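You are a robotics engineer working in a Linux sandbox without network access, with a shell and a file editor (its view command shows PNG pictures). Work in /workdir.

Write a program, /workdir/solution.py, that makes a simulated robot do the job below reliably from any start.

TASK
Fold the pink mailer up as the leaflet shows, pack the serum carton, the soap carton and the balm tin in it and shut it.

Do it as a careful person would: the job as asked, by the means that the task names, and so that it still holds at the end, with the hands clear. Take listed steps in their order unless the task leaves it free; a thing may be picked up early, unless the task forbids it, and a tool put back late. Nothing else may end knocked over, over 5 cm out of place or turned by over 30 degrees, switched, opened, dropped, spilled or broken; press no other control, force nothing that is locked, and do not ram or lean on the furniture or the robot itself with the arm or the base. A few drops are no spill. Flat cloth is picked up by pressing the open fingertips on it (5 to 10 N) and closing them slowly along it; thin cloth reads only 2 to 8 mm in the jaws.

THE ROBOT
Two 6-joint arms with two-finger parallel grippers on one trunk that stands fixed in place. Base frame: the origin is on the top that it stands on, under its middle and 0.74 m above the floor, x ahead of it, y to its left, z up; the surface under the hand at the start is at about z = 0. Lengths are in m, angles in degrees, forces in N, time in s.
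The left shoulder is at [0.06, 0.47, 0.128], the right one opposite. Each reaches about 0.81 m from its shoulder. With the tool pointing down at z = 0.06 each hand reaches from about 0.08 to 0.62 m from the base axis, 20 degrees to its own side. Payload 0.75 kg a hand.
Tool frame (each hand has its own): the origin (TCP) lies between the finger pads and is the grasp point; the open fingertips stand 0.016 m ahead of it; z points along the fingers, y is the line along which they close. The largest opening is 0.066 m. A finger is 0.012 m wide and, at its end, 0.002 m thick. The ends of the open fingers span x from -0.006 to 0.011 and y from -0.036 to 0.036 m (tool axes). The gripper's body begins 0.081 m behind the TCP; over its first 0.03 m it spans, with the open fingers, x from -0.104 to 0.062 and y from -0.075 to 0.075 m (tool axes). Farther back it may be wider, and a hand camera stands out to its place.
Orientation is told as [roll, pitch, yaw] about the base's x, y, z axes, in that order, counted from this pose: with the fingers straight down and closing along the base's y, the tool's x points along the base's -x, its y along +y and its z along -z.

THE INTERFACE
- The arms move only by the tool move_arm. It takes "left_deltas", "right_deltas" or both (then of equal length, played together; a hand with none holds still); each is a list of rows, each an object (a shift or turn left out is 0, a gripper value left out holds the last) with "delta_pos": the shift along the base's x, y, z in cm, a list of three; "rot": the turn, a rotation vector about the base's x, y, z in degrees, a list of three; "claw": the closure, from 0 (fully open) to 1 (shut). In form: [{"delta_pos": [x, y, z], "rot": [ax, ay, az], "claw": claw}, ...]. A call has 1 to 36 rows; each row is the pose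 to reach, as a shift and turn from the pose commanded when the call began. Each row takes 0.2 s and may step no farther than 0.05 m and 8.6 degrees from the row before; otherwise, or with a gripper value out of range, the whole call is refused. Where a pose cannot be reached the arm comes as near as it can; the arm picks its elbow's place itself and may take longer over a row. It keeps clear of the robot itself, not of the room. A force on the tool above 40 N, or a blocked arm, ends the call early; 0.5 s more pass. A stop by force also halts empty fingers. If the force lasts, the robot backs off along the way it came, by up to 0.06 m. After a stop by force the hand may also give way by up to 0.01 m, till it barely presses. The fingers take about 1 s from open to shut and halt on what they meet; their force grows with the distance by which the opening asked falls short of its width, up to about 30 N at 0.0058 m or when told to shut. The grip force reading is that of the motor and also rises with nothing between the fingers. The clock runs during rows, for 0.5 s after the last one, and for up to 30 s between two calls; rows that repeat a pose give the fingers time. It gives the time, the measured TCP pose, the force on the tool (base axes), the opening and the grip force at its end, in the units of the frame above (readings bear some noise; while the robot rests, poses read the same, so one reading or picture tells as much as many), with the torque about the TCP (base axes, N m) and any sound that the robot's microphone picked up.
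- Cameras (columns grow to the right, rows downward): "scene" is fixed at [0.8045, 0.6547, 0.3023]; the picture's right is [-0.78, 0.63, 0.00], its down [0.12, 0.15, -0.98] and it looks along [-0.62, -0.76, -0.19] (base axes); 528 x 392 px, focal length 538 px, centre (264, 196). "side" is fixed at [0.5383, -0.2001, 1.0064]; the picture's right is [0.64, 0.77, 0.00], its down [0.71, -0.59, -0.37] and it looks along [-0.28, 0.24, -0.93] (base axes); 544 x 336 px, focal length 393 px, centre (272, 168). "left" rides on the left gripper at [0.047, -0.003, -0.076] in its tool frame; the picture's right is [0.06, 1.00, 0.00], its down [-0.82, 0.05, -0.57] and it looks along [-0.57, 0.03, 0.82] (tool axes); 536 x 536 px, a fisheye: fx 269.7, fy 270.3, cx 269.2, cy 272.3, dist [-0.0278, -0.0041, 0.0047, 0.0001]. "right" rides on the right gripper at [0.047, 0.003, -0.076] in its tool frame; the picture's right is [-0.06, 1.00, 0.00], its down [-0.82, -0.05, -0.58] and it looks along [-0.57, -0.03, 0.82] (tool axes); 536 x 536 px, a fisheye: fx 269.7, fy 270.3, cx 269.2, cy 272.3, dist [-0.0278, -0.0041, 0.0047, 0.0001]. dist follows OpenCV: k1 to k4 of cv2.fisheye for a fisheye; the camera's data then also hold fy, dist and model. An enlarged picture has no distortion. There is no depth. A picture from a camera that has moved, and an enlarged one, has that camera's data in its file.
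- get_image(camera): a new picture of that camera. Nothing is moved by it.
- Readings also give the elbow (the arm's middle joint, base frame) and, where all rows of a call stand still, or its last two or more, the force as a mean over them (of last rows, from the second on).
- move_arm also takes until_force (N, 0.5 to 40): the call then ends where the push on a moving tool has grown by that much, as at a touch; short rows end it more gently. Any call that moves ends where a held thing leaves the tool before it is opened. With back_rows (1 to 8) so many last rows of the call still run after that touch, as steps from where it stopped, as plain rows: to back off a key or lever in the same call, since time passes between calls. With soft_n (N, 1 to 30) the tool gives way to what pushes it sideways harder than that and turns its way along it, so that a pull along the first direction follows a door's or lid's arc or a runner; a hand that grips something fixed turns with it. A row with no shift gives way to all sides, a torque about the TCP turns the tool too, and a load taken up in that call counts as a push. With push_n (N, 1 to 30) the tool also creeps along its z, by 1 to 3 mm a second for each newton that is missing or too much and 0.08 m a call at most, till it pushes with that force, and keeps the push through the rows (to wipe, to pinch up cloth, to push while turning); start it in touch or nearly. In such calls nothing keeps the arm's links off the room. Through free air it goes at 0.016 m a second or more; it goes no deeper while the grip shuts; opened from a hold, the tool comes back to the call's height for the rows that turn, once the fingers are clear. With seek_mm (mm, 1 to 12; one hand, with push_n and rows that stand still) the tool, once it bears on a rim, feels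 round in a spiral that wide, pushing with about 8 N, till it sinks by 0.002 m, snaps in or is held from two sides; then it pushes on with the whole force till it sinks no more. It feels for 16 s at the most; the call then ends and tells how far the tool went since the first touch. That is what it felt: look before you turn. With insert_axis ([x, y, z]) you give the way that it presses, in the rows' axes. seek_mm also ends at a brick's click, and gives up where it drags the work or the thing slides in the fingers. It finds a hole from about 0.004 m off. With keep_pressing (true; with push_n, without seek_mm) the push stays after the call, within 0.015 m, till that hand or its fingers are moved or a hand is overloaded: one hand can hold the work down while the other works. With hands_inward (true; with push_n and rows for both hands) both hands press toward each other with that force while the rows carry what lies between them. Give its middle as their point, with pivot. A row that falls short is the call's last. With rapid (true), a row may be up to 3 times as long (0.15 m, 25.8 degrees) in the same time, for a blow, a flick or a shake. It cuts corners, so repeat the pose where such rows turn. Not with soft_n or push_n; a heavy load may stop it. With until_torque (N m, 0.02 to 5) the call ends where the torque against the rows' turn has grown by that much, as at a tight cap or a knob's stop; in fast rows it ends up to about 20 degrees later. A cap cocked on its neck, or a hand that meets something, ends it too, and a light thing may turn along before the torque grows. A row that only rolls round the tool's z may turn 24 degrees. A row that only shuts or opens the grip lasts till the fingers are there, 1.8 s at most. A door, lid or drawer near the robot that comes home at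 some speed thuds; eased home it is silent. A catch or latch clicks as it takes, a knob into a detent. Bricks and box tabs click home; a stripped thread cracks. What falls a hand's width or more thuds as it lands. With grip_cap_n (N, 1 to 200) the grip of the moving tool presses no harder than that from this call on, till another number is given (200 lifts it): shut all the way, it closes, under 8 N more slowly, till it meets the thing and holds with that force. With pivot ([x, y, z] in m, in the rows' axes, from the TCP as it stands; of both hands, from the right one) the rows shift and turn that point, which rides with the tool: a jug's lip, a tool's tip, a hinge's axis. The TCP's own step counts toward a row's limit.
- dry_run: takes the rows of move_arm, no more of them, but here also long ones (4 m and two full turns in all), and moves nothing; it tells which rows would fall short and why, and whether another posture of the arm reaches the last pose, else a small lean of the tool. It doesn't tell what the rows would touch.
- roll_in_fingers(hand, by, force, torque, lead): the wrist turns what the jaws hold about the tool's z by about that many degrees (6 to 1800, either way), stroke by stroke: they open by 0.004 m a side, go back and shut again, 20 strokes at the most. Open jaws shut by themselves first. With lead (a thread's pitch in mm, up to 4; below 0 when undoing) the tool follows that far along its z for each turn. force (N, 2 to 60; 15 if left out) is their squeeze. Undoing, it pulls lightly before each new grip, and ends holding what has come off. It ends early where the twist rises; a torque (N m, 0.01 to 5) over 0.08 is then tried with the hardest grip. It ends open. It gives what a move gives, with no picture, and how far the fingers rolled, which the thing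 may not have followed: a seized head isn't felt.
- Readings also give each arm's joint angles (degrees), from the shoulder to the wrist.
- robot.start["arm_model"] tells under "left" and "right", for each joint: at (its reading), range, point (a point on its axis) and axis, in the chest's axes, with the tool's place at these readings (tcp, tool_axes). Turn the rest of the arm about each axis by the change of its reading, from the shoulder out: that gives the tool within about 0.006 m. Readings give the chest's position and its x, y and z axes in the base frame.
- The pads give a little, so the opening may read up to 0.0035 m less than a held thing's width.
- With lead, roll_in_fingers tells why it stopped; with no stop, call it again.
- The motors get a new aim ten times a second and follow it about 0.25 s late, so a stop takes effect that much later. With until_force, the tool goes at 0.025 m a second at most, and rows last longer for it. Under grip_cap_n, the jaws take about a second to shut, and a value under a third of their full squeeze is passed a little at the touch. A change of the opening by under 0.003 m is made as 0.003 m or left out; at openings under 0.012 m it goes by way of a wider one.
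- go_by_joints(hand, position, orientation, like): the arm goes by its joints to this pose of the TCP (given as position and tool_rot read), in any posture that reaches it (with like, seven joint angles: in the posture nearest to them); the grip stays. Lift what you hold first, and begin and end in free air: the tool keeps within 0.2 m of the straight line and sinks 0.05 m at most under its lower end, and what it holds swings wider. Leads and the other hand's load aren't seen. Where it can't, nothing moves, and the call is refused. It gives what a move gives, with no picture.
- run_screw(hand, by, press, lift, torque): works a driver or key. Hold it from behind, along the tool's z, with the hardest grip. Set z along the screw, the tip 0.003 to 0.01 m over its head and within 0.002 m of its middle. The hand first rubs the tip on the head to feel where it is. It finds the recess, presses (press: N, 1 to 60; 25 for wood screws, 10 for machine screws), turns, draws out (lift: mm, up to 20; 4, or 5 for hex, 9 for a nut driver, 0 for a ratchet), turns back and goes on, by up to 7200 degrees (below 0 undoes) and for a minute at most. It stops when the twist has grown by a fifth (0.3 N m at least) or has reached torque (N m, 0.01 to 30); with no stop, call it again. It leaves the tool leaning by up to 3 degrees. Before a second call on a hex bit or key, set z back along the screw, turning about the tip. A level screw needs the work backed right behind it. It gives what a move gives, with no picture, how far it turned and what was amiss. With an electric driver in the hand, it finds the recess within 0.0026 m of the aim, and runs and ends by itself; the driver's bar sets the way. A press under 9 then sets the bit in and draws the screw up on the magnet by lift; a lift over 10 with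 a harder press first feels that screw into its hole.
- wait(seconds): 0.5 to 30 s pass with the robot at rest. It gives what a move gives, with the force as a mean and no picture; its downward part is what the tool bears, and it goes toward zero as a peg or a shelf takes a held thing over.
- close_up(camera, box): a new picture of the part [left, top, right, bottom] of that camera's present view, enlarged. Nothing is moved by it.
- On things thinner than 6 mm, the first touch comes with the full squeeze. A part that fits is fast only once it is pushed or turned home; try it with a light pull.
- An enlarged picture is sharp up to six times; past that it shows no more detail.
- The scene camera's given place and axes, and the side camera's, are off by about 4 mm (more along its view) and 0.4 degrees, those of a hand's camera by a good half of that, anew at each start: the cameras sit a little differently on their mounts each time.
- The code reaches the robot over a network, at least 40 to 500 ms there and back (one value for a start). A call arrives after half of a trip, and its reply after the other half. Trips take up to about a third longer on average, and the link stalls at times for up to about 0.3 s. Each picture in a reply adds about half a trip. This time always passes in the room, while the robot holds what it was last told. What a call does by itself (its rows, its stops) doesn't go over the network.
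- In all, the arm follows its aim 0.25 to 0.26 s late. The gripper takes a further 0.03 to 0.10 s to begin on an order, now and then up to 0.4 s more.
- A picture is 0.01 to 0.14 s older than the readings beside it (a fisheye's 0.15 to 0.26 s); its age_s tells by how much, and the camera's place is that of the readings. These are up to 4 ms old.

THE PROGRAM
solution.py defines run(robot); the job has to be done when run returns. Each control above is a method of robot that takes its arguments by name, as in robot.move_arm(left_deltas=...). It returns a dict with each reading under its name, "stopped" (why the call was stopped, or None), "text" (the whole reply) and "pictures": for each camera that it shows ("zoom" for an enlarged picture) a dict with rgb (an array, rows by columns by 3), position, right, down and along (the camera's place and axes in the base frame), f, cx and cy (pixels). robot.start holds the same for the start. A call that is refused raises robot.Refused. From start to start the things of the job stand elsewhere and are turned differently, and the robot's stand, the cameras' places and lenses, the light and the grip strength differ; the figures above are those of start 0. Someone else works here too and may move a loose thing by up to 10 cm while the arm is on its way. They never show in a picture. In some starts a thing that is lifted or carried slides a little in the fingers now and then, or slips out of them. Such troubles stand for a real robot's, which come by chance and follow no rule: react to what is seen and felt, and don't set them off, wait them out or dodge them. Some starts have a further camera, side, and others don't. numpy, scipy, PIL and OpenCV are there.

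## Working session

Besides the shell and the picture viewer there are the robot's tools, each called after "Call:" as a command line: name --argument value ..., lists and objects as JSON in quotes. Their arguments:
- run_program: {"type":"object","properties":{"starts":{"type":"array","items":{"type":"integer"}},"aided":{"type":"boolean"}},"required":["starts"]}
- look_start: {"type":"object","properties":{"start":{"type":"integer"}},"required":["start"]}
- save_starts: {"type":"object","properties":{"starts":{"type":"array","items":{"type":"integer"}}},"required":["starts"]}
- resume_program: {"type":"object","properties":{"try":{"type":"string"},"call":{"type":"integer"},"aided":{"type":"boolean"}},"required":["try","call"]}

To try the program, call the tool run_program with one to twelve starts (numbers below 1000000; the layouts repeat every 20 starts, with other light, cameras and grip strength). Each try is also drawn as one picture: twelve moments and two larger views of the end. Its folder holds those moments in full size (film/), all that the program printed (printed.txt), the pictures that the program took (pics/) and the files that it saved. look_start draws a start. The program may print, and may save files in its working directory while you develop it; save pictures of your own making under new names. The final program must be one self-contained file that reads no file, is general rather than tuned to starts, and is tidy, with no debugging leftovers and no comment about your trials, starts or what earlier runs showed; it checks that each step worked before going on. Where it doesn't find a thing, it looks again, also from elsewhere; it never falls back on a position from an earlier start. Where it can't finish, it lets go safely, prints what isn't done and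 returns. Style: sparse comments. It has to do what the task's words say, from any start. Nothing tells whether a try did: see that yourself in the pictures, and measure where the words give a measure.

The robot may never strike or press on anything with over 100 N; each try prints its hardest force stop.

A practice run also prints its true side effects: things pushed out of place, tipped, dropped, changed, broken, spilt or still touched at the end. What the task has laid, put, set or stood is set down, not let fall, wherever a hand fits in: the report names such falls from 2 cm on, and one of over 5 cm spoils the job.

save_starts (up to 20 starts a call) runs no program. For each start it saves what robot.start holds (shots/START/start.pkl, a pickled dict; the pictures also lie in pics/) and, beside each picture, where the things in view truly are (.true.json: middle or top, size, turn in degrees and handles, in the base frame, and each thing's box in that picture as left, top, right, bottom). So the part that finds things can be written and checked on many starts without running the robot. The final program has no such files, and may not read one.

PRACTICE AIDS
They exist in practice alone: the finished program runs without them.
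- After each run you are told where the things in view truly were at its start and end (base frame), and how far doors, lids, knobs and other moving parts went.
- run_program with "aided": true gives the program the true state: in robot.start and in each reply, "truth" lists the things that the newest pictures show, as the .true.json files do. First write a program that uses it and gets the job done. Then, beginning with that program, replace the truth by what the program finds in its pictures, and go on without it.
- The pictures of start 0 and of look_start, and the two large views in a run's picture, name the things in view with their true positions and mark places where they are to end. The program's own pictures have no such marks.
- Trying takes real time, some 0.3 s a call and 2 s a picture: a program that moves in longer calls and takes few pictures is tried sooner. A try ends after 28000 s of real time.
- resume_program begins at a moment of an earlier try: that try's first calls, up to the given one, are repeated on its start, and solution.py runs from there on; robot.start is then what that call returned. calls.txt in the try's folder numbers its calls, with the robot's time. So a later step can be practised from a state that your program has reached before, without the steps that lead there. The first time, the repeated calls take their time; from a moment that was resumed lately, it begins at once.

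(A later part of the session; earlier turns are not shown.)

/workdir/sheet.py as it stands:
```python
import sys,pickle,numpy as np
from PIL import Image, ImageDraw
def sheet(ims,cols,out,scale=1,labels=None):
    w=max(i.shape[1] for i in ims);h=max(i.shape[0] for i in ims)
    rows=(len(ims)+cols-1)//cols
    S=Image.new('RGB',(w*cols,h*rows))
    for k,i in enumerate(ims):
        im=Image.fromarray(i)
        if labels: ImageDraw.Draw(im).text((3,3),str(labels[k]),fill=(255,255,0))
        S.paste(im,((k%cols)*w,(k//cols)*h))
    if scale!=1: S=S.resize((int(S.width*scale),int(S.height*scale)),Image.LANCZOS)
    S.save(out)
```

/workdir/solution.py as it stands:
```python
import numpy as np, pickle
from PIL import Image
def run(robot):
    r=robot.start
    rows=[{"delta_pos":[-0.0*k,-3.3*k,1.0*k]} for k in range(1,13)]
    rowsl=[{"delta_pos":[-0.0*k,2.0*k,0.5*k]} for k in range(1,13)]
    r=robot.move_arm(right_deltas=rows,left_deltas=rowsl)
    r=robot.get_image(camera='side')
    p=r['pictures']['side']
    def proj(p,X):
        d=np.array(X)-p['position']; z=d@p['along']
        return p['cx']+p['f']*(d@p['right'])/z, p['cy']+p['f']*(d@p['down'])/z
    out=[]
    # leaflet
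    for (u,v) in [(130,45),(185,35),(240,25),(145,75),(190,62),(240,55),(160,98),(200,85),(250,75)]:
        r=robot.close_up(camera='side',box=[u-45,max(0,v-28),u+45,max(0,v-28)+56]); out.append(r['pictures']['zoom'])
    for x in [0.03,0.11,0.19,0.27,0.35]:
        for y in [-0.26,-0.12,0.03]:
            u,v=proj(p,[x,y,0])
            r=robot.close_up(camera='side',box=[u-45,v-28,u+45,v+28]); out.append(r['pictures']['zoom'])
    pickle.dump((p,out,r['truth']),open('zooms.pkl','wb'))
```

View /workdir/v/a.png

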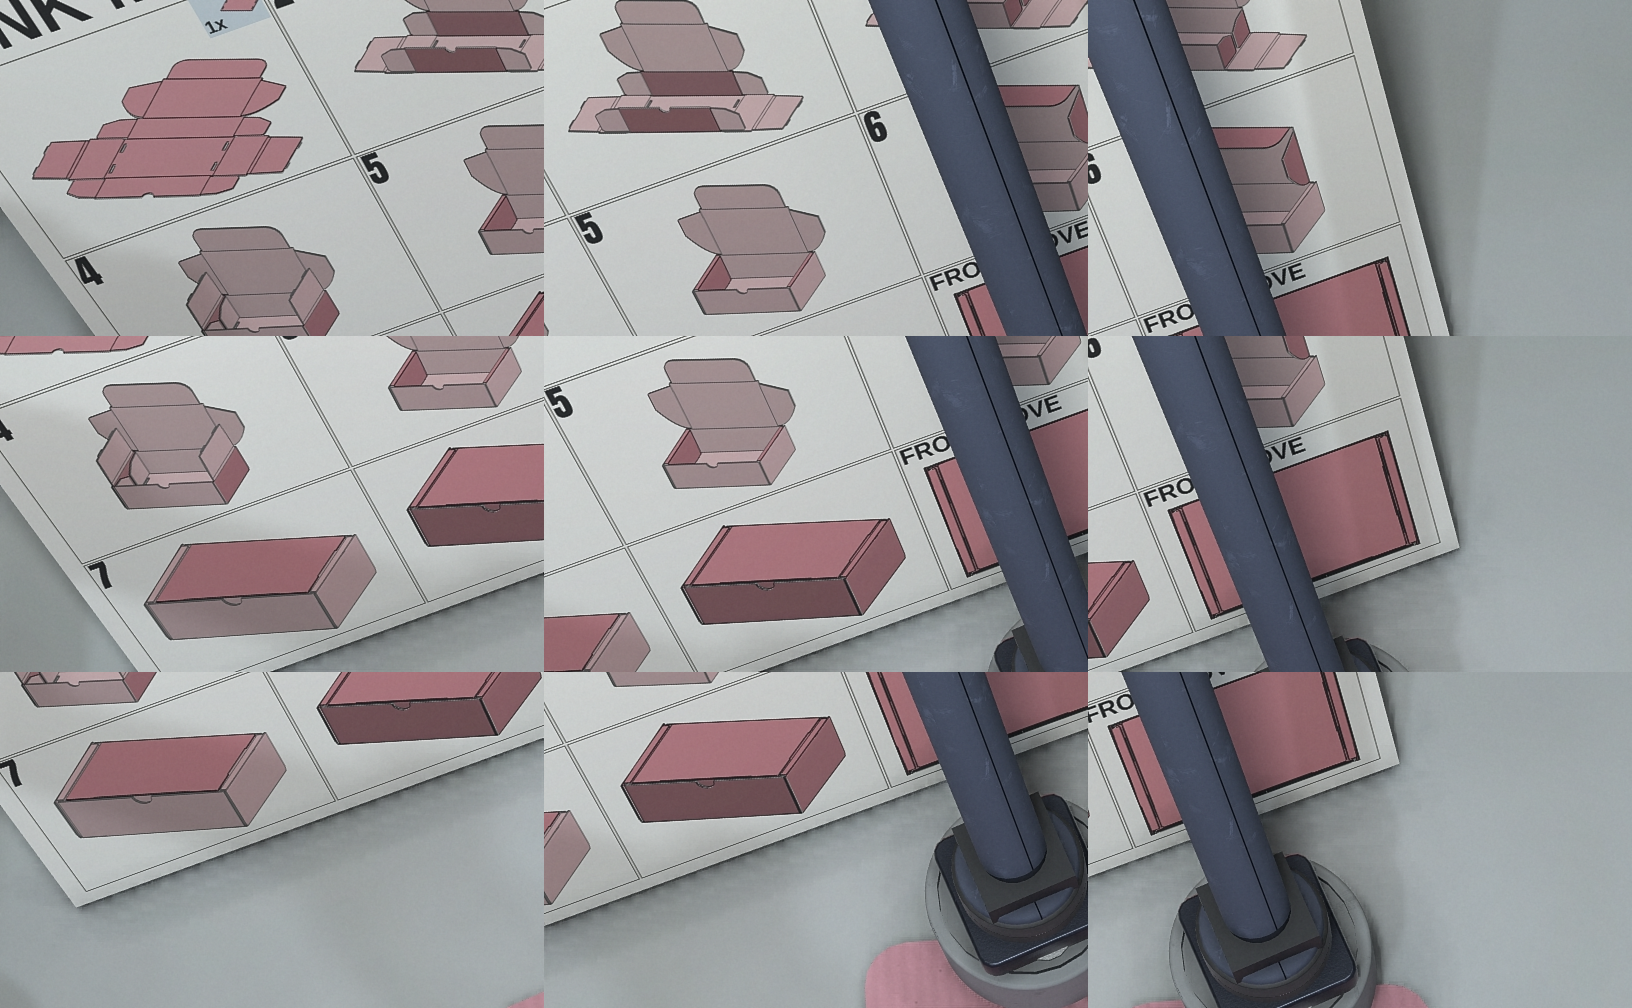

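```bash
cd /workdir; cat > ortho.py <<'E'
from sheet import *
import cv2
p,out,T=pickle.load(open('runs/003_start17/zooms.pkl','rb'))
ins=[t for t in T if t['name']=='pink mailer inside'][0]
a=np.radians(70.9-90); c=np.array([0.2795,-0.1045]) 
ex=np.array([np.cos(a),np.sin(a)]);ey=np.array([-ex[1],ex[0]])
c=(np.array([0.335,-0.124])+np.array([0.223,-0.085]))/2
s=0.0004
U=np.arange(-0.32,0.15,s);V=np.arange(-0.25,0.25,s)
uu,vv=np.meshgrid(U,V,indexing='ij')
P=np.dstack([c[0]+uu*ex[0]+vv*ey[0],c[1]+uu*ex[1]+vv*ey[1],np.full(uu.shape,0.003)])
img=np.zeros(uu.shape+(3,),np.uint8)
for o in [p]+out[9:]:
    d=P-o['position'];z=d@o['along']
    mx=(o['cx']+o['f']*(d@o['right'])/z-0.5).astype(np.float32);my=(o['cy']+o['f']*(d@o['down'])/z-0.5).astype(np.float32)
    w=cv2.remap(o['rgb'],mx,my,cv2.INTER_CUBIC)
    ok=(mx>1)&(my>1)&(mx<o['rgb'].shape[1]-2)&(my<o['rgb'].shape[0]-2)
    img[ok]=w[ok]
img=np.clip((img.astype(float)-60)*1.8,0,255).astype(np.uint8)
im=Image.fromarray(img);d=ImageDraw.Draw(im)
for u in np.arange(-0.3,0.15,0.02):
    y=(u-U[0])/s; d.line([(0,y),(12,y)],fill=(255,255,0)); d.text((14,y-5),f'{u*1000:.0f}',fill=(255,255,0))
for v in np.arange(-0.24,0.25,0.02):
    x=(v-V[0])/s; d.line([(x,0),(x,12)],fill=(255,255,0)); d.text((x-10,14),f'{v*1000:.0f}',fill=(255,255,0))
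im.save('v/ortho.png')
E
python3 ortho.py
```

```text
(no output)
```

View /workdir/v/ortho.png

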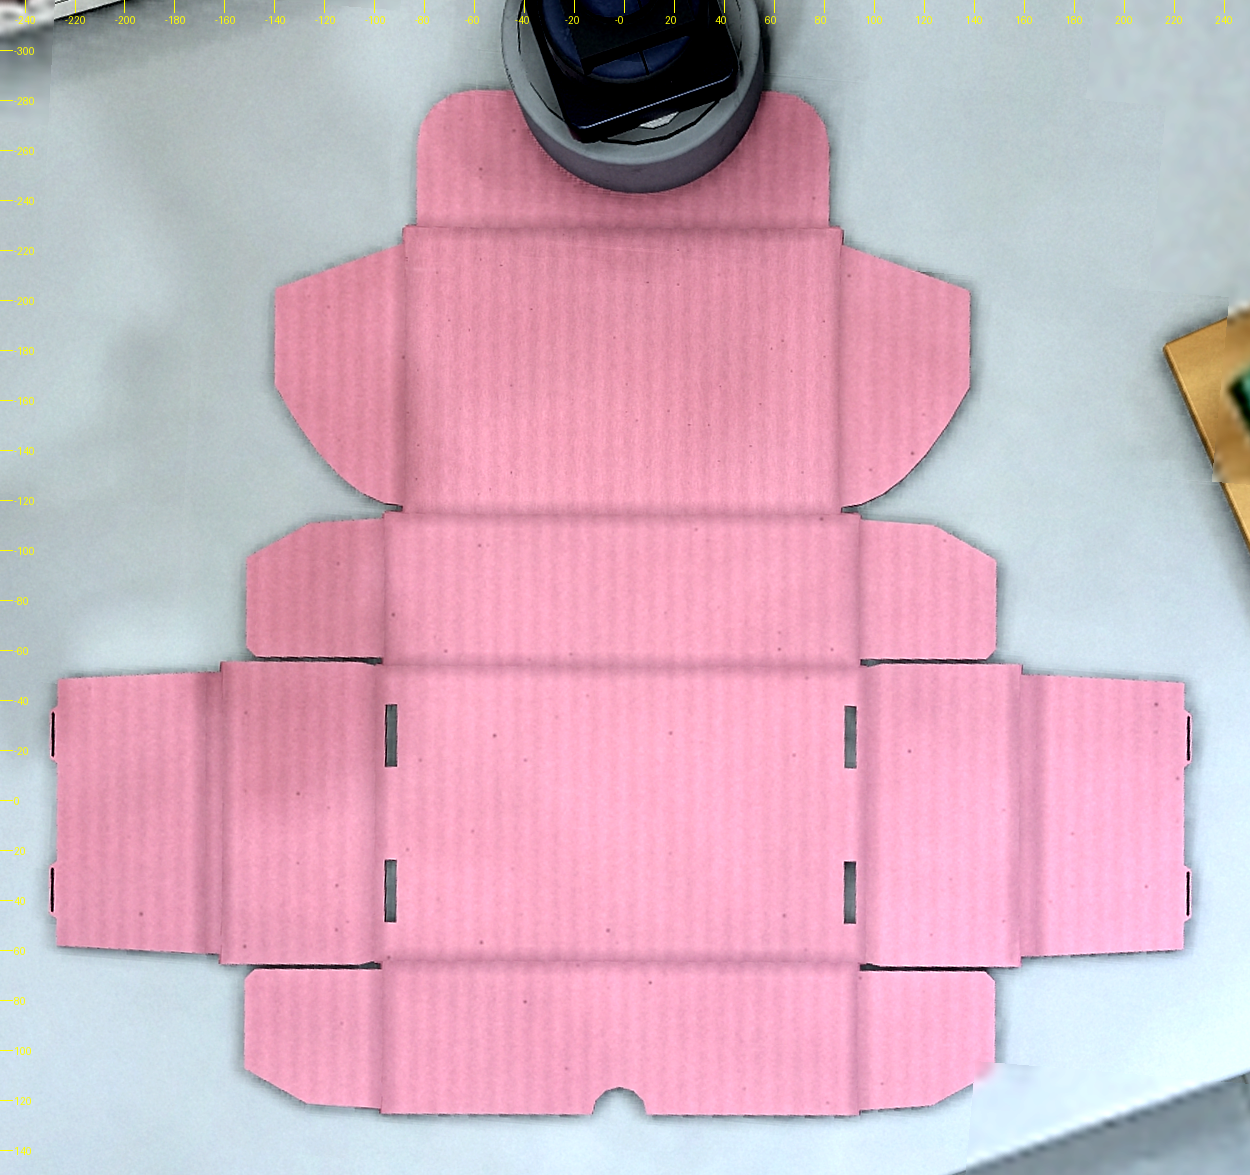

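```bash
cd /workdir; mkdir -p dev; cat > dev/base.py <<'E'
import numpy as np, pickle, time, cv2
from scipy.spatial.transform import Rotation as Rot
R0=np.diag([-1.,1.,-1.])
def rv(v): return Rot.from_rotvec(np.radians(np.array(v,float))).as_matrix()
def vr(R): return np.degrees(Rot.from_matrix(R).as_rotvec())
def rpy(a): return Rot.from_euler('xyz',a,degrees=True).as_matrix()@R0
def Rz(a): return rv([0,0,a])
def Ry(a): return rv([0,a,0])
def Rx(a): return rv([a,0,0])
HANDS=('left','right')
class Rig:
    def __init__(s,robot):
        s.robot=robot; s.r=robot.start; s.log=[('start',{},robot.start)]
        s.cmd={h:s.read(h) for h in HANDS}
        s.claw={h:0. for h in HANDS}
    def read(s,h): return np.array(s.r[h+'_position']),rpy(s.r[h+'_tool_rot'])
    def call(s,name,**k):
        r=getattr(s.robot,name)(**k)
        if 't' in r: s.r=r
        s.log.append((name,k,r)); return r
    def pic(s,c): return s.call('get_image',camera=c)['pictures'][c]
    def go(s,step=0.03,turn=7,hold=0,opts={},**tg):
        # tg: hand -> list of (p,R[,claw])
        n=max(len(v) for v in tg.values()); rows={h:[] for h in tg}; cur={h:s.cmd[h] for h in tg}
        for i in range(n):
            nx={h:v[min(i,len(v)-1)] for h,v in tg.items()}
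            m=1
            for h in tg:
                m=max(m,int(np.ceil(np.linalg.norm(nx[h][0]-cur[h][0])/step-1e-6)),int(np.ceil(np.linalg.norm(vr(nx[h][1]@cur[h][1].T))/turn-1e-6)))
            for h in tg:
                w=vr(nx[h][1]@cur[h][1].T)
                if len(nx[h])>2: s.claw[h]=nx[h][2]
                for k in range(1,m+1): rows[h].append((cur[h][0]+(nx[h][0]-cur[h][0])*k/m,rv(w*k/m)@cur[h][1],s.claw[h]))
                cur[h]=nx[h][:2]
        for h in tg: rows[h]+= [rows[h][-1]]*hold
        N=len(rows[h])
        for a in range(0,N,36):
            k={h+'_deltas':[{'delta_pos':list(map(float,100*(p-s.cmd[h][0]))),'rot':list(map(float,vr(R@s.cmd[h][1].T))),'claw':float(c)} for p,R,c in rows[h][a:a+36]] for h in tg}
            r=s.call('move_arm',**k,**opts)
            for h in tg: s.cmd[h]=rows[h][a:a+36][-1][:2]
            if r['stopped']:
                print('STOP',r['t'],r['stopped'])
                for h in tg: s.cmd[h]=s.read(h)
                break
        return r
    def save(s): pickle.dump(s.log,open('log.pkl','wb'))
def truth(r): return {t['name'].replace('pink mailer ',''):t for t in r.get('truth',[])}
E
cat > dev/e1.py <<'E'
def run(robot):
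    g=Rig(robot); t0=time.time()
    T=truth(robot.start); c=np.array(T['pink mailer']['centre'])
    rng=np.random.default_rng(1)
    for h in ('right','left'):
        o='left' if h=='right' else 'right'; sg=1 if h=='left' else -1
        g.go(**{o:[(np.array([0.3,-sg*0.42,0.25]),R0)]})
        P=[(0,0,0,0.05,0,0.15),(0,0,0,0.05,0,0.15),(0,0,0,0.08,0.03,0.10),(0,0,0,0.05,0,0.15),(0,0,0,0.02,-0.03,0.10),(0,0,0,0.05,0,0.15),
           (0,0,45,0.03,0.03,0.12),(0,0,90,0.,0.05,0.12),(0,0,-45,0.03,-0.03,0.12),(0,0,-90,0.,-0.05,0.12),
           (0,25,0,0.05,0,0.08),(0,-25,0,0.05,0,0.12),(25,0,0,0.05,0,0.1),(-25,0,0,0.05,0,0.1),
           (0,30,90*sg,0,0.05*sg,0.08),(0,30,-90*sg,0,-0.05*sg,0.08),(0,0,0,0.05,0,0.15)]
        for p in P:
            g.go(**{h:[(c+p[3:],rpy(p[:3]))]},hold=2)
            g.pic(h)
            print(h,p,np.round(1000*(g.read(h)[0]-g.cmd[h][0]),1),np.round(vr(g.read(h)[1]@g.cmd[h][1].T),1),g.r[h+'_wrist_force'],g.r[h+'_joint angles'],round(time.time()-t0,1),g.r['t'])
    g.save()
E
cat > mk <<'E'
#!/bin/bash
cd /workdir/dev; cat "$@" > ../solution.py; python3 -m py_compile ../solution.py; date
E
chmod +x mk; ./mk base.py e1.py
```

```text
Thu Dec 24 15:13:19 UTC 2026
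```

Call:
run_program --starts '[4,2,1]' --aided true

```text
start 4: the program ran to its end; ended at 94 s after 70 calls; force stops 0; side effects: none; picture: runs/004_start4/film.png
truly, at the start (base frame, m): pink mailer middle [0.277, -0.128, 0.002], turned 93.0 degrees; serum carton middle [0.198, 0.23, 0.024], turned 88.0 degrees; pink mailer inside top [0.273, -0.128, 0.003], turned 93.0 degrees; soap carton middle [0.268, 0.228, 0.02], turned 81.0 degrees; balm tin middle [0.341, 0.213, 0.02], turned 85.0 degrees; pink mailer right outer wall middle [0.27, 0.001, 0.002], turned to -0.0 degrees (shut 90.0, open 0.0); pink mailer right front ear middle [0.358, -0.001, 0.002], turned to -0.0 degrees (shut 90.0, open 0.0); pink mailer front wall middle [0.366, -0.122, 0.002], turned to 0.0 degrees (shut 90.0, open 0.0); pink mailer right wall top middle [0.268, 0.035, 0.002], turned to 0.0 degrees (shut 90.0, open 0.0); pink mailer right back ear middle [0.182, -0.012, 0.002], turned to 0.0 degrees (shut 90.0, open 0.0); pink mailer back wall middle [0.188, -0.133, 0.002], turned to -0.0 degrees (shut 90.0, open 0.0); pink mailer right inner wall middle [0.266, 0.068, 0.002], turned to 0.0 degrees (shut 90.0, open 0.0); order board middle [0.27, 0.224, 0.005], turned 85.0 degrees; pink mailer left outer wall middle [0.285, -0.256, 0.002], turned to -0.0 degrees (shut 90.0, open 0.0); pink mailer right lid wing middle [0.093, -0.029, 0.002], turned to 0.0 degrees (shut 90.0, open 0.0); pink mailer left front ear middle [0.373, -0.243, 0.002], turned to -0.0 degrees (shut 90.0, open 0.0)
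truly, at the end (base frame, m): pink mailer middle [0.277, -0.128, 0.002], turned 93.0 degrees; serum carton middle [0.198, 0.23, 0.024], turned 88.0 degrees; pink mailer inside top [0.273, -0.128, 0.003], turned 93.0 degrees; soap carton middle [0.268, 0.228, 0.02], turned 81.0 degrees; balm tin middle [0.341, 0.213, 0.02], turned 85.0 degrees; pink mailer right outer wall middle [0.27, 0.001, 0.002], turned to -0.0 degrees (shut 90.0, open 0.0); pink mailer right wall top middle [0.268, 0.035, 0.002], turned to 0.0 degrees (shut 90.0, open 0.0); pink mailer right front ear middle [0.358, -0.001, 0.002], turned to -0.0 degrees (shut 90.0, open 0.0); pink mailer right inner wall middle [0.266, 0.068, 0.002], turned to 0.0 degrees (shut 90.0, open 0.0); pink mailer left inner wall middle [0.289, -0.323, 0.002], turned to 0.0 degrees (shut 90.0, open 0.0); pink mailer right back ear middle [0.182, -0.012, 0.002], turned to 0.0 degrees (shut 90.0, open 0.0); pink mailer front wall middle [0.366, -0.122, 0.002], turned to 0.0 degrees (shut 90.0, open 0.0); pink mailer left wall top middle [0.287, -0.29, 0.002], turned to 0.0 degrees (shut 90.0, open 0.0); pink mailer back wall middle [0.188, -0.133, 0.002], turned to -0.0 degrees (shut 90.0, open 0.0); pink mailer left outer wall middle [0.285, -0.256, 0.002], turned to -0.0 degrees (shut 90.0, open 0.0); pink mailer left back ear middle [0.196, -0.254, 0.002], turned to 0.0 degrees (shut 90.0, open 0.0)
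truly, parts that move: pink mailer right outer wall turns from 90 (shut) to 0 (open) degrees: -0 at the start, -0 to -0 on the way, -0 at the end; pink mailer right front ear turns from 90 (shut) to 0 (open) degrees: -0 at the start, -0 to -0 on the way, -0 at the end; pink mailer front wall turns from 90 (shut) to 0 (open) degrees: 0 at the start, 0 to 0 on the way, 0 at the end; pink mailer right wall top turns from 90 (shut) to 0 (open) degrees: 0 at the start, 0 to 0 on the way, 0 at the end; pink mailer right back ear turns from 90 (shut) to 0 (open) degrees: 0 at the start, 0 to 0 on the way, 0 at the end; pink mailer back wall turns from 90 (shut) to 0 (open) degrees: -0 at the start, -0 to -0 on the way, -0 at the end; pink mailer right inner wall turns from 90 (shut) to 0 (open) degrees: 0 at the start, 0 to 0 on the way, 0 at the end; pink mailer left outer wall turns from 90 (shut) to 0 (open) degrees: -0 at the start, -0 to -0 on the way, -0 at the end
 [-48.9 -34.1 -66.6] [  30.7   16.4 -119.8] [0.8, 1.8, 0.9] [54.0, -4.6, 0.0, 129.4, 2.8, 26.6, 174.7] 55.9 44.7
left (0, 0, 0, 0.05, 0, 0.15) [ -5.  108.9  15.6] [ 0.6 -0.2 -0.3] [-0.5, 1.9, 0.3] [62.0, 54.1, 0.0, 14.0, -0.5, 112.3, 61.5] 63.2 51.7
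left (0, 0, 0, 0.05, 0, 0.15) [ -5.  108.8  15.6] [ 0.6 -0.2 -0.3] [-0.5, 1.8, -0.4] [62.0, 54.2, 0.0, 13.9, -0.5, 112.3, 61.5] 65.4 53.1
left (0, 0, 0, 0.08, 0.03, 0.1) [ -7.6 106.8   4.4] [ 1.4  0.3 -0. ] [3.1, -3.9, 0.1] [58.1, 43.3, 0.0, 46.6, -0.5, 91.4, 58.1] 68.3 54.9
left (0, 0, 0, 0.05, 0, 0.15) [ -5.8 109.5  13.8] [ 0.7 -0.2 -0.3] [-1.9, 3.6, -1.8] [62.0, 51.7, 0.0, 19.2, -0.5, 109.6, 61.6] 70.9 56.9
left (0, 0, 0, 0.02, -0.03, 0.1) [ -6.2 108.2  14.2] [ 0.5 -0.4 -0.3] [2.1, -1.4, 0.8] [66.2, 52.6, 0.0, 27.2, -0.5, 100.5, 65.8] 73.7 58.7
left (0, 0, 0, 0.05, 0, 0.15) [ -7.5 108.   14.6] [ 0.7 -0.2  0.1] [-1.0, 2.6, -1.2] [62.3, 52.5, 0.0, 17.4, -0.5, 110.6, 62.1] 76.2 60.5
left (0, 0, 45, 0.03, 0.03, 0.12) [ -4.5 108.6   6.3] [2.3 0.  0. ] [1.5, -3.0, 0.4] [62.5, 36.6, 0.0, 54.5, -1.0, 91.0, 107.5] 79.5 63.1
left (0, 0, 90, 0.0, 0.05, 0.12) [ -4.1 108.7   7.9] [ 3.   0.1 -0.1] [1.4, -3.9, -0.5] [64.6, 29.5, 0.0, 66.4, -1.1, 86.8, 154.6] 82.8 65.8
left (0, 0, -45, 0.03, -0.03, 0.12) [ -7.2 112.6  14.1] [-0.   0.3  3.7] [-0.9, 0.9, 0.5] [64.9, 57.7, 0.0, 13.2, 0.3, 109.2, 23.7] 88.1 70.6
left (0, 0, -90, 0.0, -0.05, 0.12) [ 11.9 128.7   5.7] [ 1.1  0.7 32.9] [0.1, 0.9, -0.3] [66.0, 57.1, 0.0, 16.2, 0.6, 107.9, 9.1] 91.0 72.1
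left (0, 25, 0, 0.05, 0, 0.08) [-39.4  79.1  38.2] [-11.3 -21.  -53.6] [1.4, -3.3, 0.8] [66.0, 57.0, 0.0, 17.9, 0.9, 107.1, 11.9] 93.6 73.1
left (0, -25, 0, 0.05, 0, 0.12) [-38.   78.1  38.8] [ 34.2 -21.1 -44.3] [0.3, -4.9, 0.6] [81.4, 37.9, 0.0, 58.7, -48.9, 80.2, 33.6] 97.0 75.9
left (25, 0, 0, 0.05, 0, 0.1) [-41.1  79.8  57.5] [  7.7 -11.6 -59.4] [-0.9, 2.8, -0.3] [78.6, 58.3, 0.0, 15.5, -39.1, 109.2, 7.9] 100.1 77.5
left (-25, 0, 0, 0.05, 0, 0.1) [-41.2  79.4  49.2] [  8.4 -52.3 -29.3] [0.1, -2.8, 0.3] [75.1, 20.3, 0.0, 89.0, -42.5, 39.0, 58.8] 103.6 80.3
left (0, 30, 90, 0, 0.05, 0.08) [-41.1  83.   59.7] [ 37.5 -17.6 -45.8] [-1.3, 4.0, -0.5] [73.1, 31.9, 0.0, 60.6, -9.6, 91.2, 115.1] 108.7 84.2
left (0, 30, -90, 0, -0.05, 0.08) [-41.1  94.   56.9] [-37.2  11.9 -25.1] [-1.6, 3.7, 0.2] [69.5, 55.4, 0.0, 17.8, 8.5, 103.0, -45.3] 114.4 89.8
left (0, 0, 0, 0.05, 0, 0.15) [-37.6  95.8  56.6] [  4.3 -37.4 -28.1] [-0.9, 2.5, -1.0] [77.3, 28.9, 0.0, 59.9, -35.3, 78.5, 51.4] 118.8 93.8

start 2: the program ran to its end; ended at 109 s after 70 calls; force stops 0; side effects: none; picture: runs/004_start2/film.png
truly, at the start (base frame, m): pink mailer middle [0.265, -0.105, 0.002], turned 87.0 degrees; serum carton middle [0.204, 0.222, 0.024], turned 109.0 degrees; pink mailer inside top [0.261, -0.105, 0.003], turned 87.0 degrees; soap carton middle [0.27, 0.245, 0.02], turned 102.0 degrees; balm tin middle [0.344, 0.257, 0.02], turned 106.0 degrees; pink mailer right front ear middle [0.36, 0.011, 0.002], turned to -0.0 degrees (shut 90.0, open 0.0); pink mailer front wall middle [0.354, -0.11, 0.002], turned to 0.0 degrees (shut 90.0, open 0.0); pink mailer right outer wall middle [0.272, 0.023, 0.002], turned to -0.0 degrees (shut 90.0, open 0.0); pink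 mailer right wall top middle [0.274, 0.057, 0.002], turned to 0.0 degrees (shut 90.0, open 0.0); pink mailer right inner wall middle [0.276, 0.09, 0.002], turned to 0.0 degrees (shut 90.0, open 0.0); order board middle [0.273, 0.242, 0.005], turned 106.0 degrees; pink mailer right back ear middle [0.183, 0.02, 0.002], turned to 0.0 degrees (shut 90.0, open 0.0); pink mailer back wall middle [0.175, -0.1, 0.002], turned to -0.0 degrees (shut 90.0, open 0.0); pink mailer left front ear middle [0.346, -0.231, 0.002], turned to -0.0 degrees (shut 90.0, open 0.0); pink mailer left outer wall middle [0.257, -0.234, 0.002], turned to -0.0 degrees (shut 90.0, open 0.0); pink mailer left wall top middle [0.256, -0.268, 0.002], turned to 0.0 degrees (shut 90.0, open 0.0)
truly, at the end (base frame, m): pink mailer middle [0.265, -0.105, 0.002], turned 87.0 degrees; serum carton middle [0.204, 0.222, 0.024], turned 109.0 degrees; pink mailer inside top [0.261, -0.105, 0.003], turned 87.0 degrees; soap carton middle [0.27, 0.245, 0.02], turned 102.0 degrees; balm tin middle [0.344, 0.257, 0.02], turned 106.0 degrees; pink mailer right outer wall middle [0.272, 0.023, 0.002], turned to -0.0 degrees (shut 90.0, open 0.0); pink mailer right front ear middle [0.36, 0.011, 0.002], turned to -0.0 degrees (shut 90.0, open 0.0); pink mailer right wall top middle [0.274, 0.057, 0.002], turned to 0.0 degrees (shut 90.0, open 0.0); pink mailer front wall middle [0.354, -0.11, 0.002], turned to 0.0 degrees (shut 90.0, open 0.0); pink mailer right back ear middle [0.183, 0.02, 0.002], turned to 0.0 degrees (shut 90.0, open 0.0); pink mailer right inner wall middle [0.276, 0.09, 0.002], turned to 0.0 degrees (shut 90.0, open 0.0); pink mailer back wall middle [0.175, -0.1, 0.002], turned to -0.0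 degrees (shut 90.0, open 0.0); pink mailer left inner wall middle [0.254, -0.301, 0.002], turned to 0.0 degrees (shut 90.0, open 0.0); pink mailer right lid wing middle [0.093, 0.014, 0.002], turned to 0.0 degrees (shut 90.0, open 0.0); pink mailer left outer wall middle [0.257, -0.234, 0.002], turned to -0.0 degrees (shut 90.0, open 0.0); pink mailer left front ear middle [0.346, -0.231, 0.002], turned to -0.0 degrees (shut 90.0, open 0.0)
truly, parts that move: pink mailer right front ear turns from 90 (shut) to 0 (open) degrees: -0 at the start, -0 to -0 on the way, -0 at the end; pink mailer front wall turns from 90 (shut) to 0 (open) degrees: 0 at the start, 0 to 0 on the way, 0 at the end; pink mailer right outer wall turns from 90 (shut) to 0 (open) degrees: -0 at the start, -0 to -0 on the way, -0 at the end; pink mailer right wall top turns from 90 (shut) to 0 (open) degrees: 0 at the start, 0 to 0 on the way, 0 at the end; pink mailer right inner wall turns from 90 (shut) to 0 (open) degrees: 0 at the start, 0 to 0 on the way, 0 at the end; pink mailer right back ear turns from 90 (shut) to 0 (open) degrees: 0 at the start, 0 to 0 on the way, 0 at the end; pink mailer back wall turns from 90 (shut) to 0 (open) degrees: -0 at the start, -0 to -0 on the way, -0 at the end; pink mailer left front ear turns from 90 (shut) to 0 (open) degrees: -0 at the start, -0 to -0 on the way, -0 at the end
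59.1 51.6
right (0, 0, 0, 0.05, 0, 0.15) [-3.1  0.4 -1.9] [-0.3  0.3  0.6] [2.0, 2.4, 0.3] [55.4, 17.9, 0.0, 80.7, 0.1, 81.8, 54.7] 63.2 55.8
left (0, 0, 0, 0.05, 0, 0.15) [-2.7 78.1 12. ] [ 0.2 -0.4 -0.2] [0.3, 2.2, -0.5] [63.2, 53.3, 0.0, 16.4, -0.4, 110.3, 62.8] 71.6 63.3
left (0, 0, 0, 0.05, 0, 0.15) [-2.8 78.5  9.4] [ 0.6 -0.2 -0.2] [-0.7, 1.8, -0.7] [63.2, 53.8, 0.0, 15.9, -0.4, 110.8, 62.8] 74.1 64.9
left (0, 0, 0, 0.08, 0.03, 0.1) [-4.4 75.8  1.6] [1.  0.  0.2] [2.2, -4.7, -0.1] [59.3, 43.5, 0.0, 46.7, -0.5, 90.6, 59.5] 76.7 66.9
left (0, 0, 0, 0.05, 0, 0.15) [-2.5 77.3  6.2] [ 0.8 -0.1 -0.2] [0.6, -0.5, 0.0] [63.3, 55.8, 0.0, 12.6, -0.5, 112.3, 62.8] 79.5 69.0
left (0, 0, 0, 0.02, -0.03, 0.1) [-3.  79.3 -2. ] [ 1.5 -0.  -0.2] [1.5, -4.4, 0.6] [67.3, 54.7, 0.0, 26.3, -0.5, 100.4, 67.0] 82.3 71.0
left (0, 0, 0, 0.05, 0, 0.15) [-5.5 78.3  8.6] [ 0.9 -0.1  0.3] [-1.6, 2.6, -0.5] [63.5, 52.9, 0.0, 17.9, -0.5, 110.0, 63.5] 85.1 73.0
left (0, 0, 45, 0.03, 0.03, 0.12) [-1.2 78.   1.1] [ 2.  -0.3 -0.2] [1.5, -3.3, 0.2] [63.8, 37.0, 0.0, 54.7, -1.1, 89.9, 108.7] 88.5 75.8
left (0, 0, 90, 0.0, 0.05, 0.12) [-0.7 78.6  3.7] [2.7 0.2 0.1] [0.9, -2.7, 0.1] [65.8, 30.0, 0.0, 66.3, -1.0, 86.2, 155.9] 92.3 78.6
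left (0, 0, -45, 0.03, -0.03, 0.12) [-5.  84.9  5.7] [0.9 0.3 7.3] [-0.7, 1.5, 0.3] [66.2, 57.7, 0.0, 14.9, 0.0, 108.3, 28.4] 97.9 84.0
left (0, 0, -90, 0.0, -0.05, 0.12) [17.  99.5  4.8] [ 0.4  0.4 39.3] [0.2, 0.5, 0.1] [67.0, 58.0, 0.0, 14.5, 0.4, 108.0, 16.4] 100.6 85.6
left (0, 25, 0, 0.05, 0, 0.08) [-36.   51.9  31.3] [ -9.4 -21.1 -47.7] [1.6, -3.0, -0.5] [67.0, 57.2, 0.0, 18.8, 0.9, 106.5, 18.8] 103.1 86.8
left (0, -25, 0, 0.05, 0, 0.12) [-33.2  50.9  34.7] [ 30.5 -21.7 -39.4] [1.5, -4.1, 0.1] [82.2, 38.8, 0.0, 57.9, -49.0, 80.6, 40.4] 106.7 89.9
left (25, 0, 0, 0.05, 0, 0.1) [-36.7  52.2  56.7] [  5.4 -15.3 -54.2] [-1.4, 1.2, 0.4] [79.6, 57.5, 0.0, 17.5, -39.4, 107.9, 15.9] 109.4 91.7
left (-25, 0, 0, 0.05, 0, 0.1) [-36.7  51.7  45.7] [  6.3 -50.6 -23.3] [1.9, -2.3, -0.3] [76.4, 21.0, 0.0, 88.9, -44.8, 39.3, 68.3] 112.7 94.8
left (0, 30, 90, 0, 0.05, 0.08) [-37.4  55.2  55.7] [ 38.4 -16.3 -39.4] [-0.7, 3.8, -1.4] [74.3, 33.1, 0.0, 59.4, -9.9, 92.0, 122.7] 117.0 98.8
left (0, 30, -90, 0, -0.05, 0.08) [-37.1  65.6  51.1] [-37.3  11.3 -21.2] [-0.4, 2.6, -0.7] [70.4, 56.0, 0.0, 17.7, 8.7, 102.2, -40.6] 123.3 104.7
left (0, 0, 0, 0.05, 0, 0.15) [-34.   67.2  51.8] [  2.7 -37.8 -25. ] [-0.8, 4.3, -0.8] [78.4, 29.5, 0.0, 60.1, -35.8, 78.0, 56.3] 127.7 109.0

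start 1: the program ran to its end; ended at 112 s after 70 calls; force stops 0; side effects: none; picture: runs/004_start1/film.png
truly, at the start (base frame, m): pink mailer middle [0.293, -0.135, 0.002], turned 83.0 degrees; serum carton middle [0.199, 0.258, 0.024], turned 79.0 degrees; pink mailer inside top [0.289, -0.134, 0.003], turned 83.0 degrees; soap carton middle [0.268, 0.245, 0.02], turned 72.0 degrees; balm tin middle [0.338, 0.22, 0.02], turned 76.0 degrees; pink mailer right front ear middle [0.396, -0.026, 0.002], turned to -0.0 degrees (shut 90.0, open 0.0); pink mailer right outer wall middle [0.31, -0.007, 0.002], turned to -0.0 degrees (shut 90.0, open 0.0); pink mailer right wall top middle [0.314, 0.027, 0.002], turned to 0.0 degrees (shut 90.0, open 0.0); pink mailer front wall middle [0.382, -0.146, 0.002], turned to 0.0 degrees (shut 90.0, open 0.0); pink mailer right inner wall middle [0.318, 0.06, 0.002], turned to 0.0 degrees (shut 90.0, open 0.0); pink mailer right back ear middle [0.221, -0.003, 0.002], turned to 0.0 degrees (shut 90.0, open 0.0); pink mailer back wall middle [0.204, -0.123, 0.002], turned to -0.0 degrees (shut 90.0, open 0.0); pink mailer left front ear middle [0.365, -0.266, 0.002], turned to -0.0 degrees (shut 90.0, open 0.0); pink mailer left outer wall middle [0.276, -0.263, 0.002], turned to -0.0 degrees (shut 90.0, open 0.0); pink mailer right lid wing middle [0.13, -0.003, 0.002], turned to 0.0 degrees (shut 90.0, open 0.0); pink mailer lid middle [0.117, -0.112, 0.002], turned to -0.0 degrees (shut 90.0, open 0.0)
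truly, at the end (base frame, m): pink mailer middle [0.293, -0.135, 0.002], turned 83.0 degrees; serum carton middle [0.199, 0.258, 0.024], turned 79.0 degrees; pink mailer inside top [0.289, -0.134, 0.003], turned 83.0 degrees; soap carton middle [0.268, 0.245, 0.02], turned 72.0 degrees; balm tin middle [0.338, 0.22, 0.02], turned 76.0 degrees; pink mailer right outer wall middle [0.31, -0.007, 0.002], turned to -0.0 degrees (shut 90.0, open 0.0); pink mailer right wall top middle [0.314, 0.027, 0.002], turned to 0.0 degrees (shut 90.0, open 0.0); pink mailer right back ear middle [0.221, -0.003, 0.002], turned to 0.0 degrees (shut 90.0, open 0.0); pink mailer right inner wall middle [0.318, 0.06, 0.002], turned to 0.0 degrees (shut 90.0, open 0.0); pink mailer right front ear middle [0.396, -0.026, 0.002], turned to -0.0 degrees (shut 90.0, open 0.0); pink mailer back wall middle [0.204, -0.123, 0.002], turned to -0.0 degrees (shut 90.0, open 0.0); pink mailer front wall middle [0.382, -0.146, 0.002], turned to 0.0 degrees (shut 90.0, open 0.0); pink mailer right lid wing middle [0.13, -0.003, 0.002], turned to 0.0 degrees (shut 90.0, open 0.0); pink mailer left inner wall middle [0.268, -0.329, 0.002], turned to 0.0 degrees (shut 90.0, open 0.0); pink mailer left wall top middle [0.272, -0.296, 0.002], turned to 0.0 degrees (shut 90.0, open 0.0); pink mailer lid middle [0.117, -0.112, 0.002], turned to -0.0 degrees (shut 90.0, open 0.0)
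truly, parts that move: pink mailer right front ear turns from 90 (shut) to 0 (open) degrees: -0 at the start, -0 to -0 on the way, -0 at the end; pink mailer right outer wall turns from 90 (shut) to 0 (open) degrees: -0 at the start, -0 to -0 on the way, -0 at the end; pink mailer right wall top turns from 90 (shut) to 0 (open) degrees: 0 at the start, 0 to 0 on the way, 0 at the end; pink mailer front wall turns from 90 (shut) to 0 (open) degrees: 0 at the start, 0 to 0 on the way, 0 at the end; pink mailer right inner wall turns from 90 (shut) to 0 (open) degrees: 0 at the start, 0 to 0 on the way, 0 at the end; pink mailer right back ear turns from 90 (shut) to 0 (open) degrees: 0 at the start, 0 to 0 on the way, 0 at the end; pink mailer back wall turns from 90 (shut) to 0 (open) degrees: -0 at the start, -0 to -0 on the way, -0 at the end; pink mailer left front ear turns from 90 (shut) to 0 (open) degrees: -0 at the start, -0 to -0 on the way, -0 at the end
, 0, 0.05, 0, 0.15) [-2.6  2.2 -2.4] [-0.2  0.5  0.5] [1.9, 2.9, 0.8] [50.1, 16.9, 0.0, 82.4, 0.3, 81.2, 49.5] 63.0 57.2
left (0, 0, 0, 0.05, 0, 0.15) [ -8.7 123.1  16.4] [ 0.5  0.1 -0.1] [-0.8, 1.6, -0.8] [60.4, 54.3, 0.0, 13.5, -0.1, 112.7, 60.2] 70.1 64.4
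left (0, 0, 0, 0.05, 0, 0.15) [ -8.7 122.9  16.8] [ 0.4  0.1 -0.1] [0.0, 0.6, 0.0] [60.4, 54.4, 0.0, 13.1, -0.1, 112.8, 60.3] 73.4 66.1
left (0, 0, 0, 0.08, 0.03, 0.1) [-13.  121.1   5.9] [ 1.3  0.8 -0. ] [3.2, -4.5, -0.2] [56.6, 43.5, 0.0, 46.0, -0.1, 92.1, 56.5] 76.2 68.2
left (0, 0, 0, 0.05, 0, 0.15) [ -9.7 123.6  16.7] [ 0.6  0.1 -0.1] [-0.7, 2.1, -0.7] [60.5, 53.3, 0.0, 15.4, -0.1, 111.9, 60.2] 78.8 70.3
left (0, 0, 0, 0.02, -0.03, 0.1) [ -9.2 123.6   4. ] [ 1.4  0.4 -0. ] [2.0, -5.4, 0.2] [64.6, 52.6, 0.0, 29.3, -0.2, 99.6, 64.5] 81.7 72.4
left (0, 0, 0, 0.05, 0, 0.15) [-13.  120.9  16.8] [0.4 0.  0.1] [-1.8, 2.6, 0.7] [60.9, 52.9, 0.0, 16.3, -0.2, 111.2, 60.9] 84.7 74.5
left (0, 0, 45, 0.03, 0.03, 0.12) [ -8.  123.8   7.1] [ 2.  -0.  -0.2] [2.9, -3.8, 0.5] [60.9, 36.1, 0.0, 55.2, -0.9, 90.5, 105.7] 87.8 77.4
left (0, 0, 90, 0.0, 0.05, 0.12) [ -8.3 122.7   9.8] [2.6 0.1 0.1] [1.5, -2.1, 0.0] [62.9, 28.8, 0.0, 67.1, -1.0, 86.4, 153.1] 91.3 80.3
left (0, 0, -45, 0.03, -0.03, 0.12) [ -9.5 128.3  15.3] [0.3 0.6 4. ] [-1.7, 1.5, 0.2] [63.3, 56.8, 0.0, 14.8, 0.4, 108.9, 22.4] 96.6 85.5
left (0, 0, -90, 0.0, -0.05, 0.12) [  8.  142.7  11.3] [ 0.8  0.9 32.9] [-1.0, 1.1, 0.1] [64.5, 56.7, 0.0, 15.9, 0.8, 108.4, 7.6] 99.0 87.2
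left (0, 25, 0, 0.05, 0, 0.08) [-43.3  93.8  39.2] [-11.2 -20.5 -54.1] [1.7, -4.1, 0.2] [64.5, 56.5, 0.0, 18.7, 1.0, 107.2, 9.8] 101.6 88.7
left (0, -25, 0, 0.05, 0, 0.12) [-41.3  93.7  40.5] [ 34.7 -20.6 -44.6] [0.4, -4.5, 0.1] [79.8, 36.5, 0.0, 60.7, -48.7, 78.9, 32.4] 105.5 91.8
left (25, 0, 0, 0.05, 0, 0.1) [-47.   94.2  59.7] [  8.   -9.8 -59.6] [-0.6, 1.8, 0.1] [77.2, 57.5, 0.0, 16.4, -38.3, 109.4, 6.1] 108.2 93.9
left (-25, 0, 0, 0.05, 0, 0.1) [-46.5  93.9  49.8] [  9.  -50.9 -31.1] [0.9, -3.3, 0.1] [73.0, 19.7, 0.0, 88.8, -37.7, 38.9, 52.3] 112.0 97.0
left (0, 30, 90, 0, 0.05, 0.08) [-47.8  97.2  60.8] [ 35.7 -17.6 -47. ] [-0.5, 2.4, 0.3] [71.3, 30.0, 0.0, 63.5, -8.3, 88.9, 112.4] 115.9 101.1
left (0, 30, -90, 0, -0.05, 0.08) [-47.4 109.4  58.1] [-35.7  12.  -25.1] [0.3, 1.8, 0.0] [68.6, 56.8, 0.0, 14.6, 7.9, 106.2, -46.0] 122.5 107.0
left (0, 0, 0, 0.05, 0, 0.15) [-42.2 112.3  56.4] [  4.3 -35.8 -28.1] [-0.3, 3.5, -0.6] [75.3, 28.0, 0.0, 60.9, -33.5, 78.2, 49.5] 126.7 111.3
```

```bash
cd /workdir; ls runs; cat runs/*start4/printed.txt
```

```text
002_start0
003_start17
004_start1
004_start2
004_start4
right (0, 0, 0, 0.05, 0, 0.15) [-1.5  1.7 -1.8] [-0.2  0.4  0.1] [1.3, 2.1, 1.4] [52.2, 16.0, 0.0, 83.7, 0.3, 80.8, 52.0] 4.4 3.6
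right (0, 0, 0, 0.05, 0, 0.15) [-1.6  1.5 -1.8] [-0.2  0.5  0.1] [1.6, 2.3, 1.0] [52.2, 16.0, 0.0, 83.7, 0.3, 80.8, 52.0] 6.7 5.0
right (0, 0, 0, 0.08, 0.03, 0.1) [-4.4 -3.1  1.6] [-0.   0.3  0.1] [-1.7, -1.5, -0.5] [51.4, 24.9, 0.0, 79.0, 0.3, 76.4, 51.2] 9.6 6.8
right (0, 0, 0, 0.05, 0, 0.15) [ 2.1 -0.7 -3.1] [-0.   0.3  0.2] [2.0, 1.7, 0.4] [51.6, 16.0, 0.0, 83.9, 0.3, 80.3, 51.3] 12.1 8.6
right (0, 0, 0, 0.02, -0.03, 0.1) [ 1.2 -2.6 -0.1] [-0.   0.3  0.2] [2.1, 1.8, 0.3] [52.3, 10.3, 0.0, 101.3, 0.3, 68.6, 51.9] 14.9 10.5
right (0, 0, 0, 0.05, 0, 0.15) [-4.7 -2.8  1.2] [0.3 0.2 0.3] [-2.6, -2.4, -1.0] [52.2, 14.5, 0.0, 85.2, 0.3, 80.3, 51.8] 17.2 12.3
right (0, 0, 45, 0.03, 0.03, 0.12) [-1.6 -4.7  1.4] [-0.1  1.3 -0.8] [-1.4, -1.6, -0.1] [55.7, 18.8, 0.0, 84.6, 1.1, 77.4, 11.2] 20.4 14.9
right (0, 0, 90, 0.0, 0.05, 0.12) [-0.2 -4.9  2.2] [-0.6  2.  -0.6] [-1.7, -2.2, -1.0] [60.1, 19.6, 0.0, 83.3, 1.4, 78.7, -29.7] 23.9 17.5
right (0, 0, -45, 0.03, -0.03, 0.12) [-1.3  0.7 -0.2] [-0.8 -0.1  0.8] [1.6, 1.2, -0.1] [52.1, 10.6, 0.0, 96.9, -0.6, 73.1, 96.5] 29.2 22.7
right (0, 0, -90, 0.0, -0.05, 0.12) [ 1.4 -1.3  1.3] [-1.6 -0.3  0.4] [1.8, 1.9, 1.0] [53.8, 4.7, 0.0, 104.6, -1.2, 71.7, 143.7] 32.5 25.4
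right (0, 25, 0, 0.05, 0, 0.08) [-4.2 -2.5  2.8] [ 0.2  0.1 -0.7] [-2.9, -3.4, -0.1] [44.2, 29.6, 0.0, 78.7, 17.5, 90.0, 42.0] 37.0 29.4
right (0, -25, 0, 0.05, 0, 0.12) [ 0.3 -1.8 -1.2] [-0.3  0.4  0.6] [1.6, 2.5, 0.0] [61.5, 9.5, 0.0, 102.3, -25.4, 58.5, 72.4] 40.2 32.2
right (25, 0, 0, 0.05, 0, 0.1) [-0.5 -0.6  7.2] [ 0.9 -0.5 -0.4] [0.4, 1.3, 1.0] [43.9, 7.1, 0.0, 108.5, 24.5, 48.1, 30.2] 43.3 34.6
right (-25, 0, 0, 0.05, 0, 0.1) [-1.8 -3.9  2.6] [0.3 0.3 0.3] [-2.0, -2.4, -1.1] [57.8, 31.2, 0.0, 71.9, -12.9, 98.1, 58.0] 46.6 37.4
right (0, 30, -90, 0, -0.05, 0.08) [-1.9 -0.6  2.8] [-1.8 -0.2  0.2] [1.9, 1.5, -0.2] [42.5, -2.9, 0.0, 127.4, 32.6, 40.2, 109.9] 50.9 41.6
right (0, 30, 90, 0, 0.05, 0.08) [  0.3 -85.3   2.6] [1.000e-01 2.600e+00 1.473e+02] [0.1, 0.9, -0.4] [54.1, -4.6, 0.0, 129.4, 2.5, 27.1, 174.7] 53.8 43.6
right (0, 0, 0, 0.05, 0, 0.15) [-48.9 -34.1 -66.6] [  30.7   16.4 -119.8] [0.8, 1.8, 0.9] [54.0, -4.6, 0.0, 129.4, 2.8, 26.6, 174.7] 55.9 44.7
left (0, 0, 0, 0.05, 0, 0.15) [ -5.  108.9  15.6] [ 0.6 -0.2 -0.3] [-0.5, 1.9, 0.3] [62.0, 54.1, 0.0, 14.0, -0.5, 112.3, 61.5] 63.2 51.7
left (0, 0, 0, 0.05, 0, 0.15) [ -5.  108.8  15.6] [ 0.6 -0.2 -0.3] [-0.5, 1.8, -0.4] [62.0, 54.2, 0.0, 13.9, -0.5, 112.3, 61.5] 65.4 53.1
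left (0, 0, 0, 0.08, 0.03, 0.1) [ -7.6 106.8   4.4] [ 1.4  0.3 -0. ] [3.1, -3.9, 0.1] [58.1, 43.3, 0.0, 46.6, -0.5, 91.4, 58.1] 68.3 54.9
left (0, 0, 0, 0.05, 0, 0.15) [ -5.8 109.5  13.8] [ 0.7 -0.2 -0.3] [-1.9, 3.6, -1.8] [62.0, 51.7, 0.0, 19.2, -0.5, 109.6, 61.6] 70.9 56.9
left (0, 0, 0, 0.02, -0.03, 0.1) [ -6.2 108.2  14.2] [ 0.5 -0.4 -0.3] [2.1, -1.4, 0.8] [66.2, 52.6, 0.0, 27.2, -0.5, 100.5, 65.8] 73.7 58.7
left (0, 0, 0, 0.05, 0, 0.15) [ -7.5 108.   14.6] [ 0.7 -0.2  0.1] [-1.0, 2.6, -1.2] [62.3, 52.5, 0.0, 17.4, -0.5, 110.6, 62.1] 76.2 60.5
left (0, 0, 45, 0.03, 0.03, 0.12) [ -4.5 108.6   6.3] [2.3 0.  0. ] [1.5, -3.0, 0.4] [62.5, 36.6, 0.0, 54.5, -1.0, 91.0, 107.5] 79.5 63.1
left (0, 0, 90, 0.0, 0.05, 0.12) [ -4.1 108.7   7.9] [ 3.   0.1 -0.1] [1.4, -3.9, -0.5] [64.6, 29.5, 0.0, 66.4, -1.1, 86.8, 154.6] 82.8 65.8
left (0, 0, -45, 0.03, -0.03, 0.12) [ -7.2 112.6  14.1] [-0.   0.3  3.7] [-0.9, 0.9, 0.5] [64.9, 57.7, 0.0, 13.2, 0.3, 109.2, 23.7] 88.1 70.6
left (0, 0, -90, 0.0, -0.05, 0.12) [ 11.9 128.7   5.7] [ 1.1  0.7 32.9] [0.1, 0.9, -0.3] [66.0, 57.1, 0.0, 16.2, 0.6, 107.9, 9.1] 91.0 72.1
left (0, 25, 0, 0.05, 0, 0.08) [-39.4  79.1  38.2] [-11.3 -21.  -53.6] [1.4, -3.3, 0.8] [66.0, 57.0, 0.0, 17.9, 0.9, 107.1, 11.9] 93.6 73.1
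left (0, -25, 0, 0.05, 0, 0.12) [-38.   78.1  38.8] [ 34.2 -21.1 -44.3] [0.3, -4.9, 0.6] [81.4, 37.9, 0.0, 58.7, -48.9, 80.2, 33.6] 97.0 75.9
left (25, 0, 0, 0.05, 0, 0.1) [-41.1  79.8  57.5] [  7.7 -11.6 -59.4] [-0.9, 2.8, -0.3] [78.6, 58.3, 0.0, 15.5, -39.1, 109.2, 7.9] 100.1 77.5
left (-25, 0, 0, 0.05, 0, 0.1) [-41.2  79.4  49.2] [  8.4 -52.3 -29.3] [0.1, -2.8, 0.3] [75.1, 20.3, 0.0, 89.0, -42.5, 39.0, 58.8] 103.6 80.3
left (0, 30, 90, 0, 0.05, 0.08) [-41.1  83.   59.7] [ 37.5 -17.6 -45.8] [-1.3, 4.0, -0.5] [73.1, 31.9, 0.0, 60.6, -9.6, 91.2, 115.1] 108.7 84.2
left (0, 30, -90, 0, -0.05, 0.08) [-41.1  94.   56.9] [-37.2  11.9 -25.1] [-1.6, 3.7, 0.2] [69.5, 55.4, 0.0, 17.8, 8.5, 103.0, -45.3] 114.4 89.8
left (0, 0, 0, 0.05, 0, 0.15) [-37.6  95.8  56.6] [  4.3 -37.4 -28.1] [-0.9, 2.5, -1.0] [77.3, 28.9, 0.0, 59.9, -35.3, 78.5, 51.4] 118.8 93.8
```

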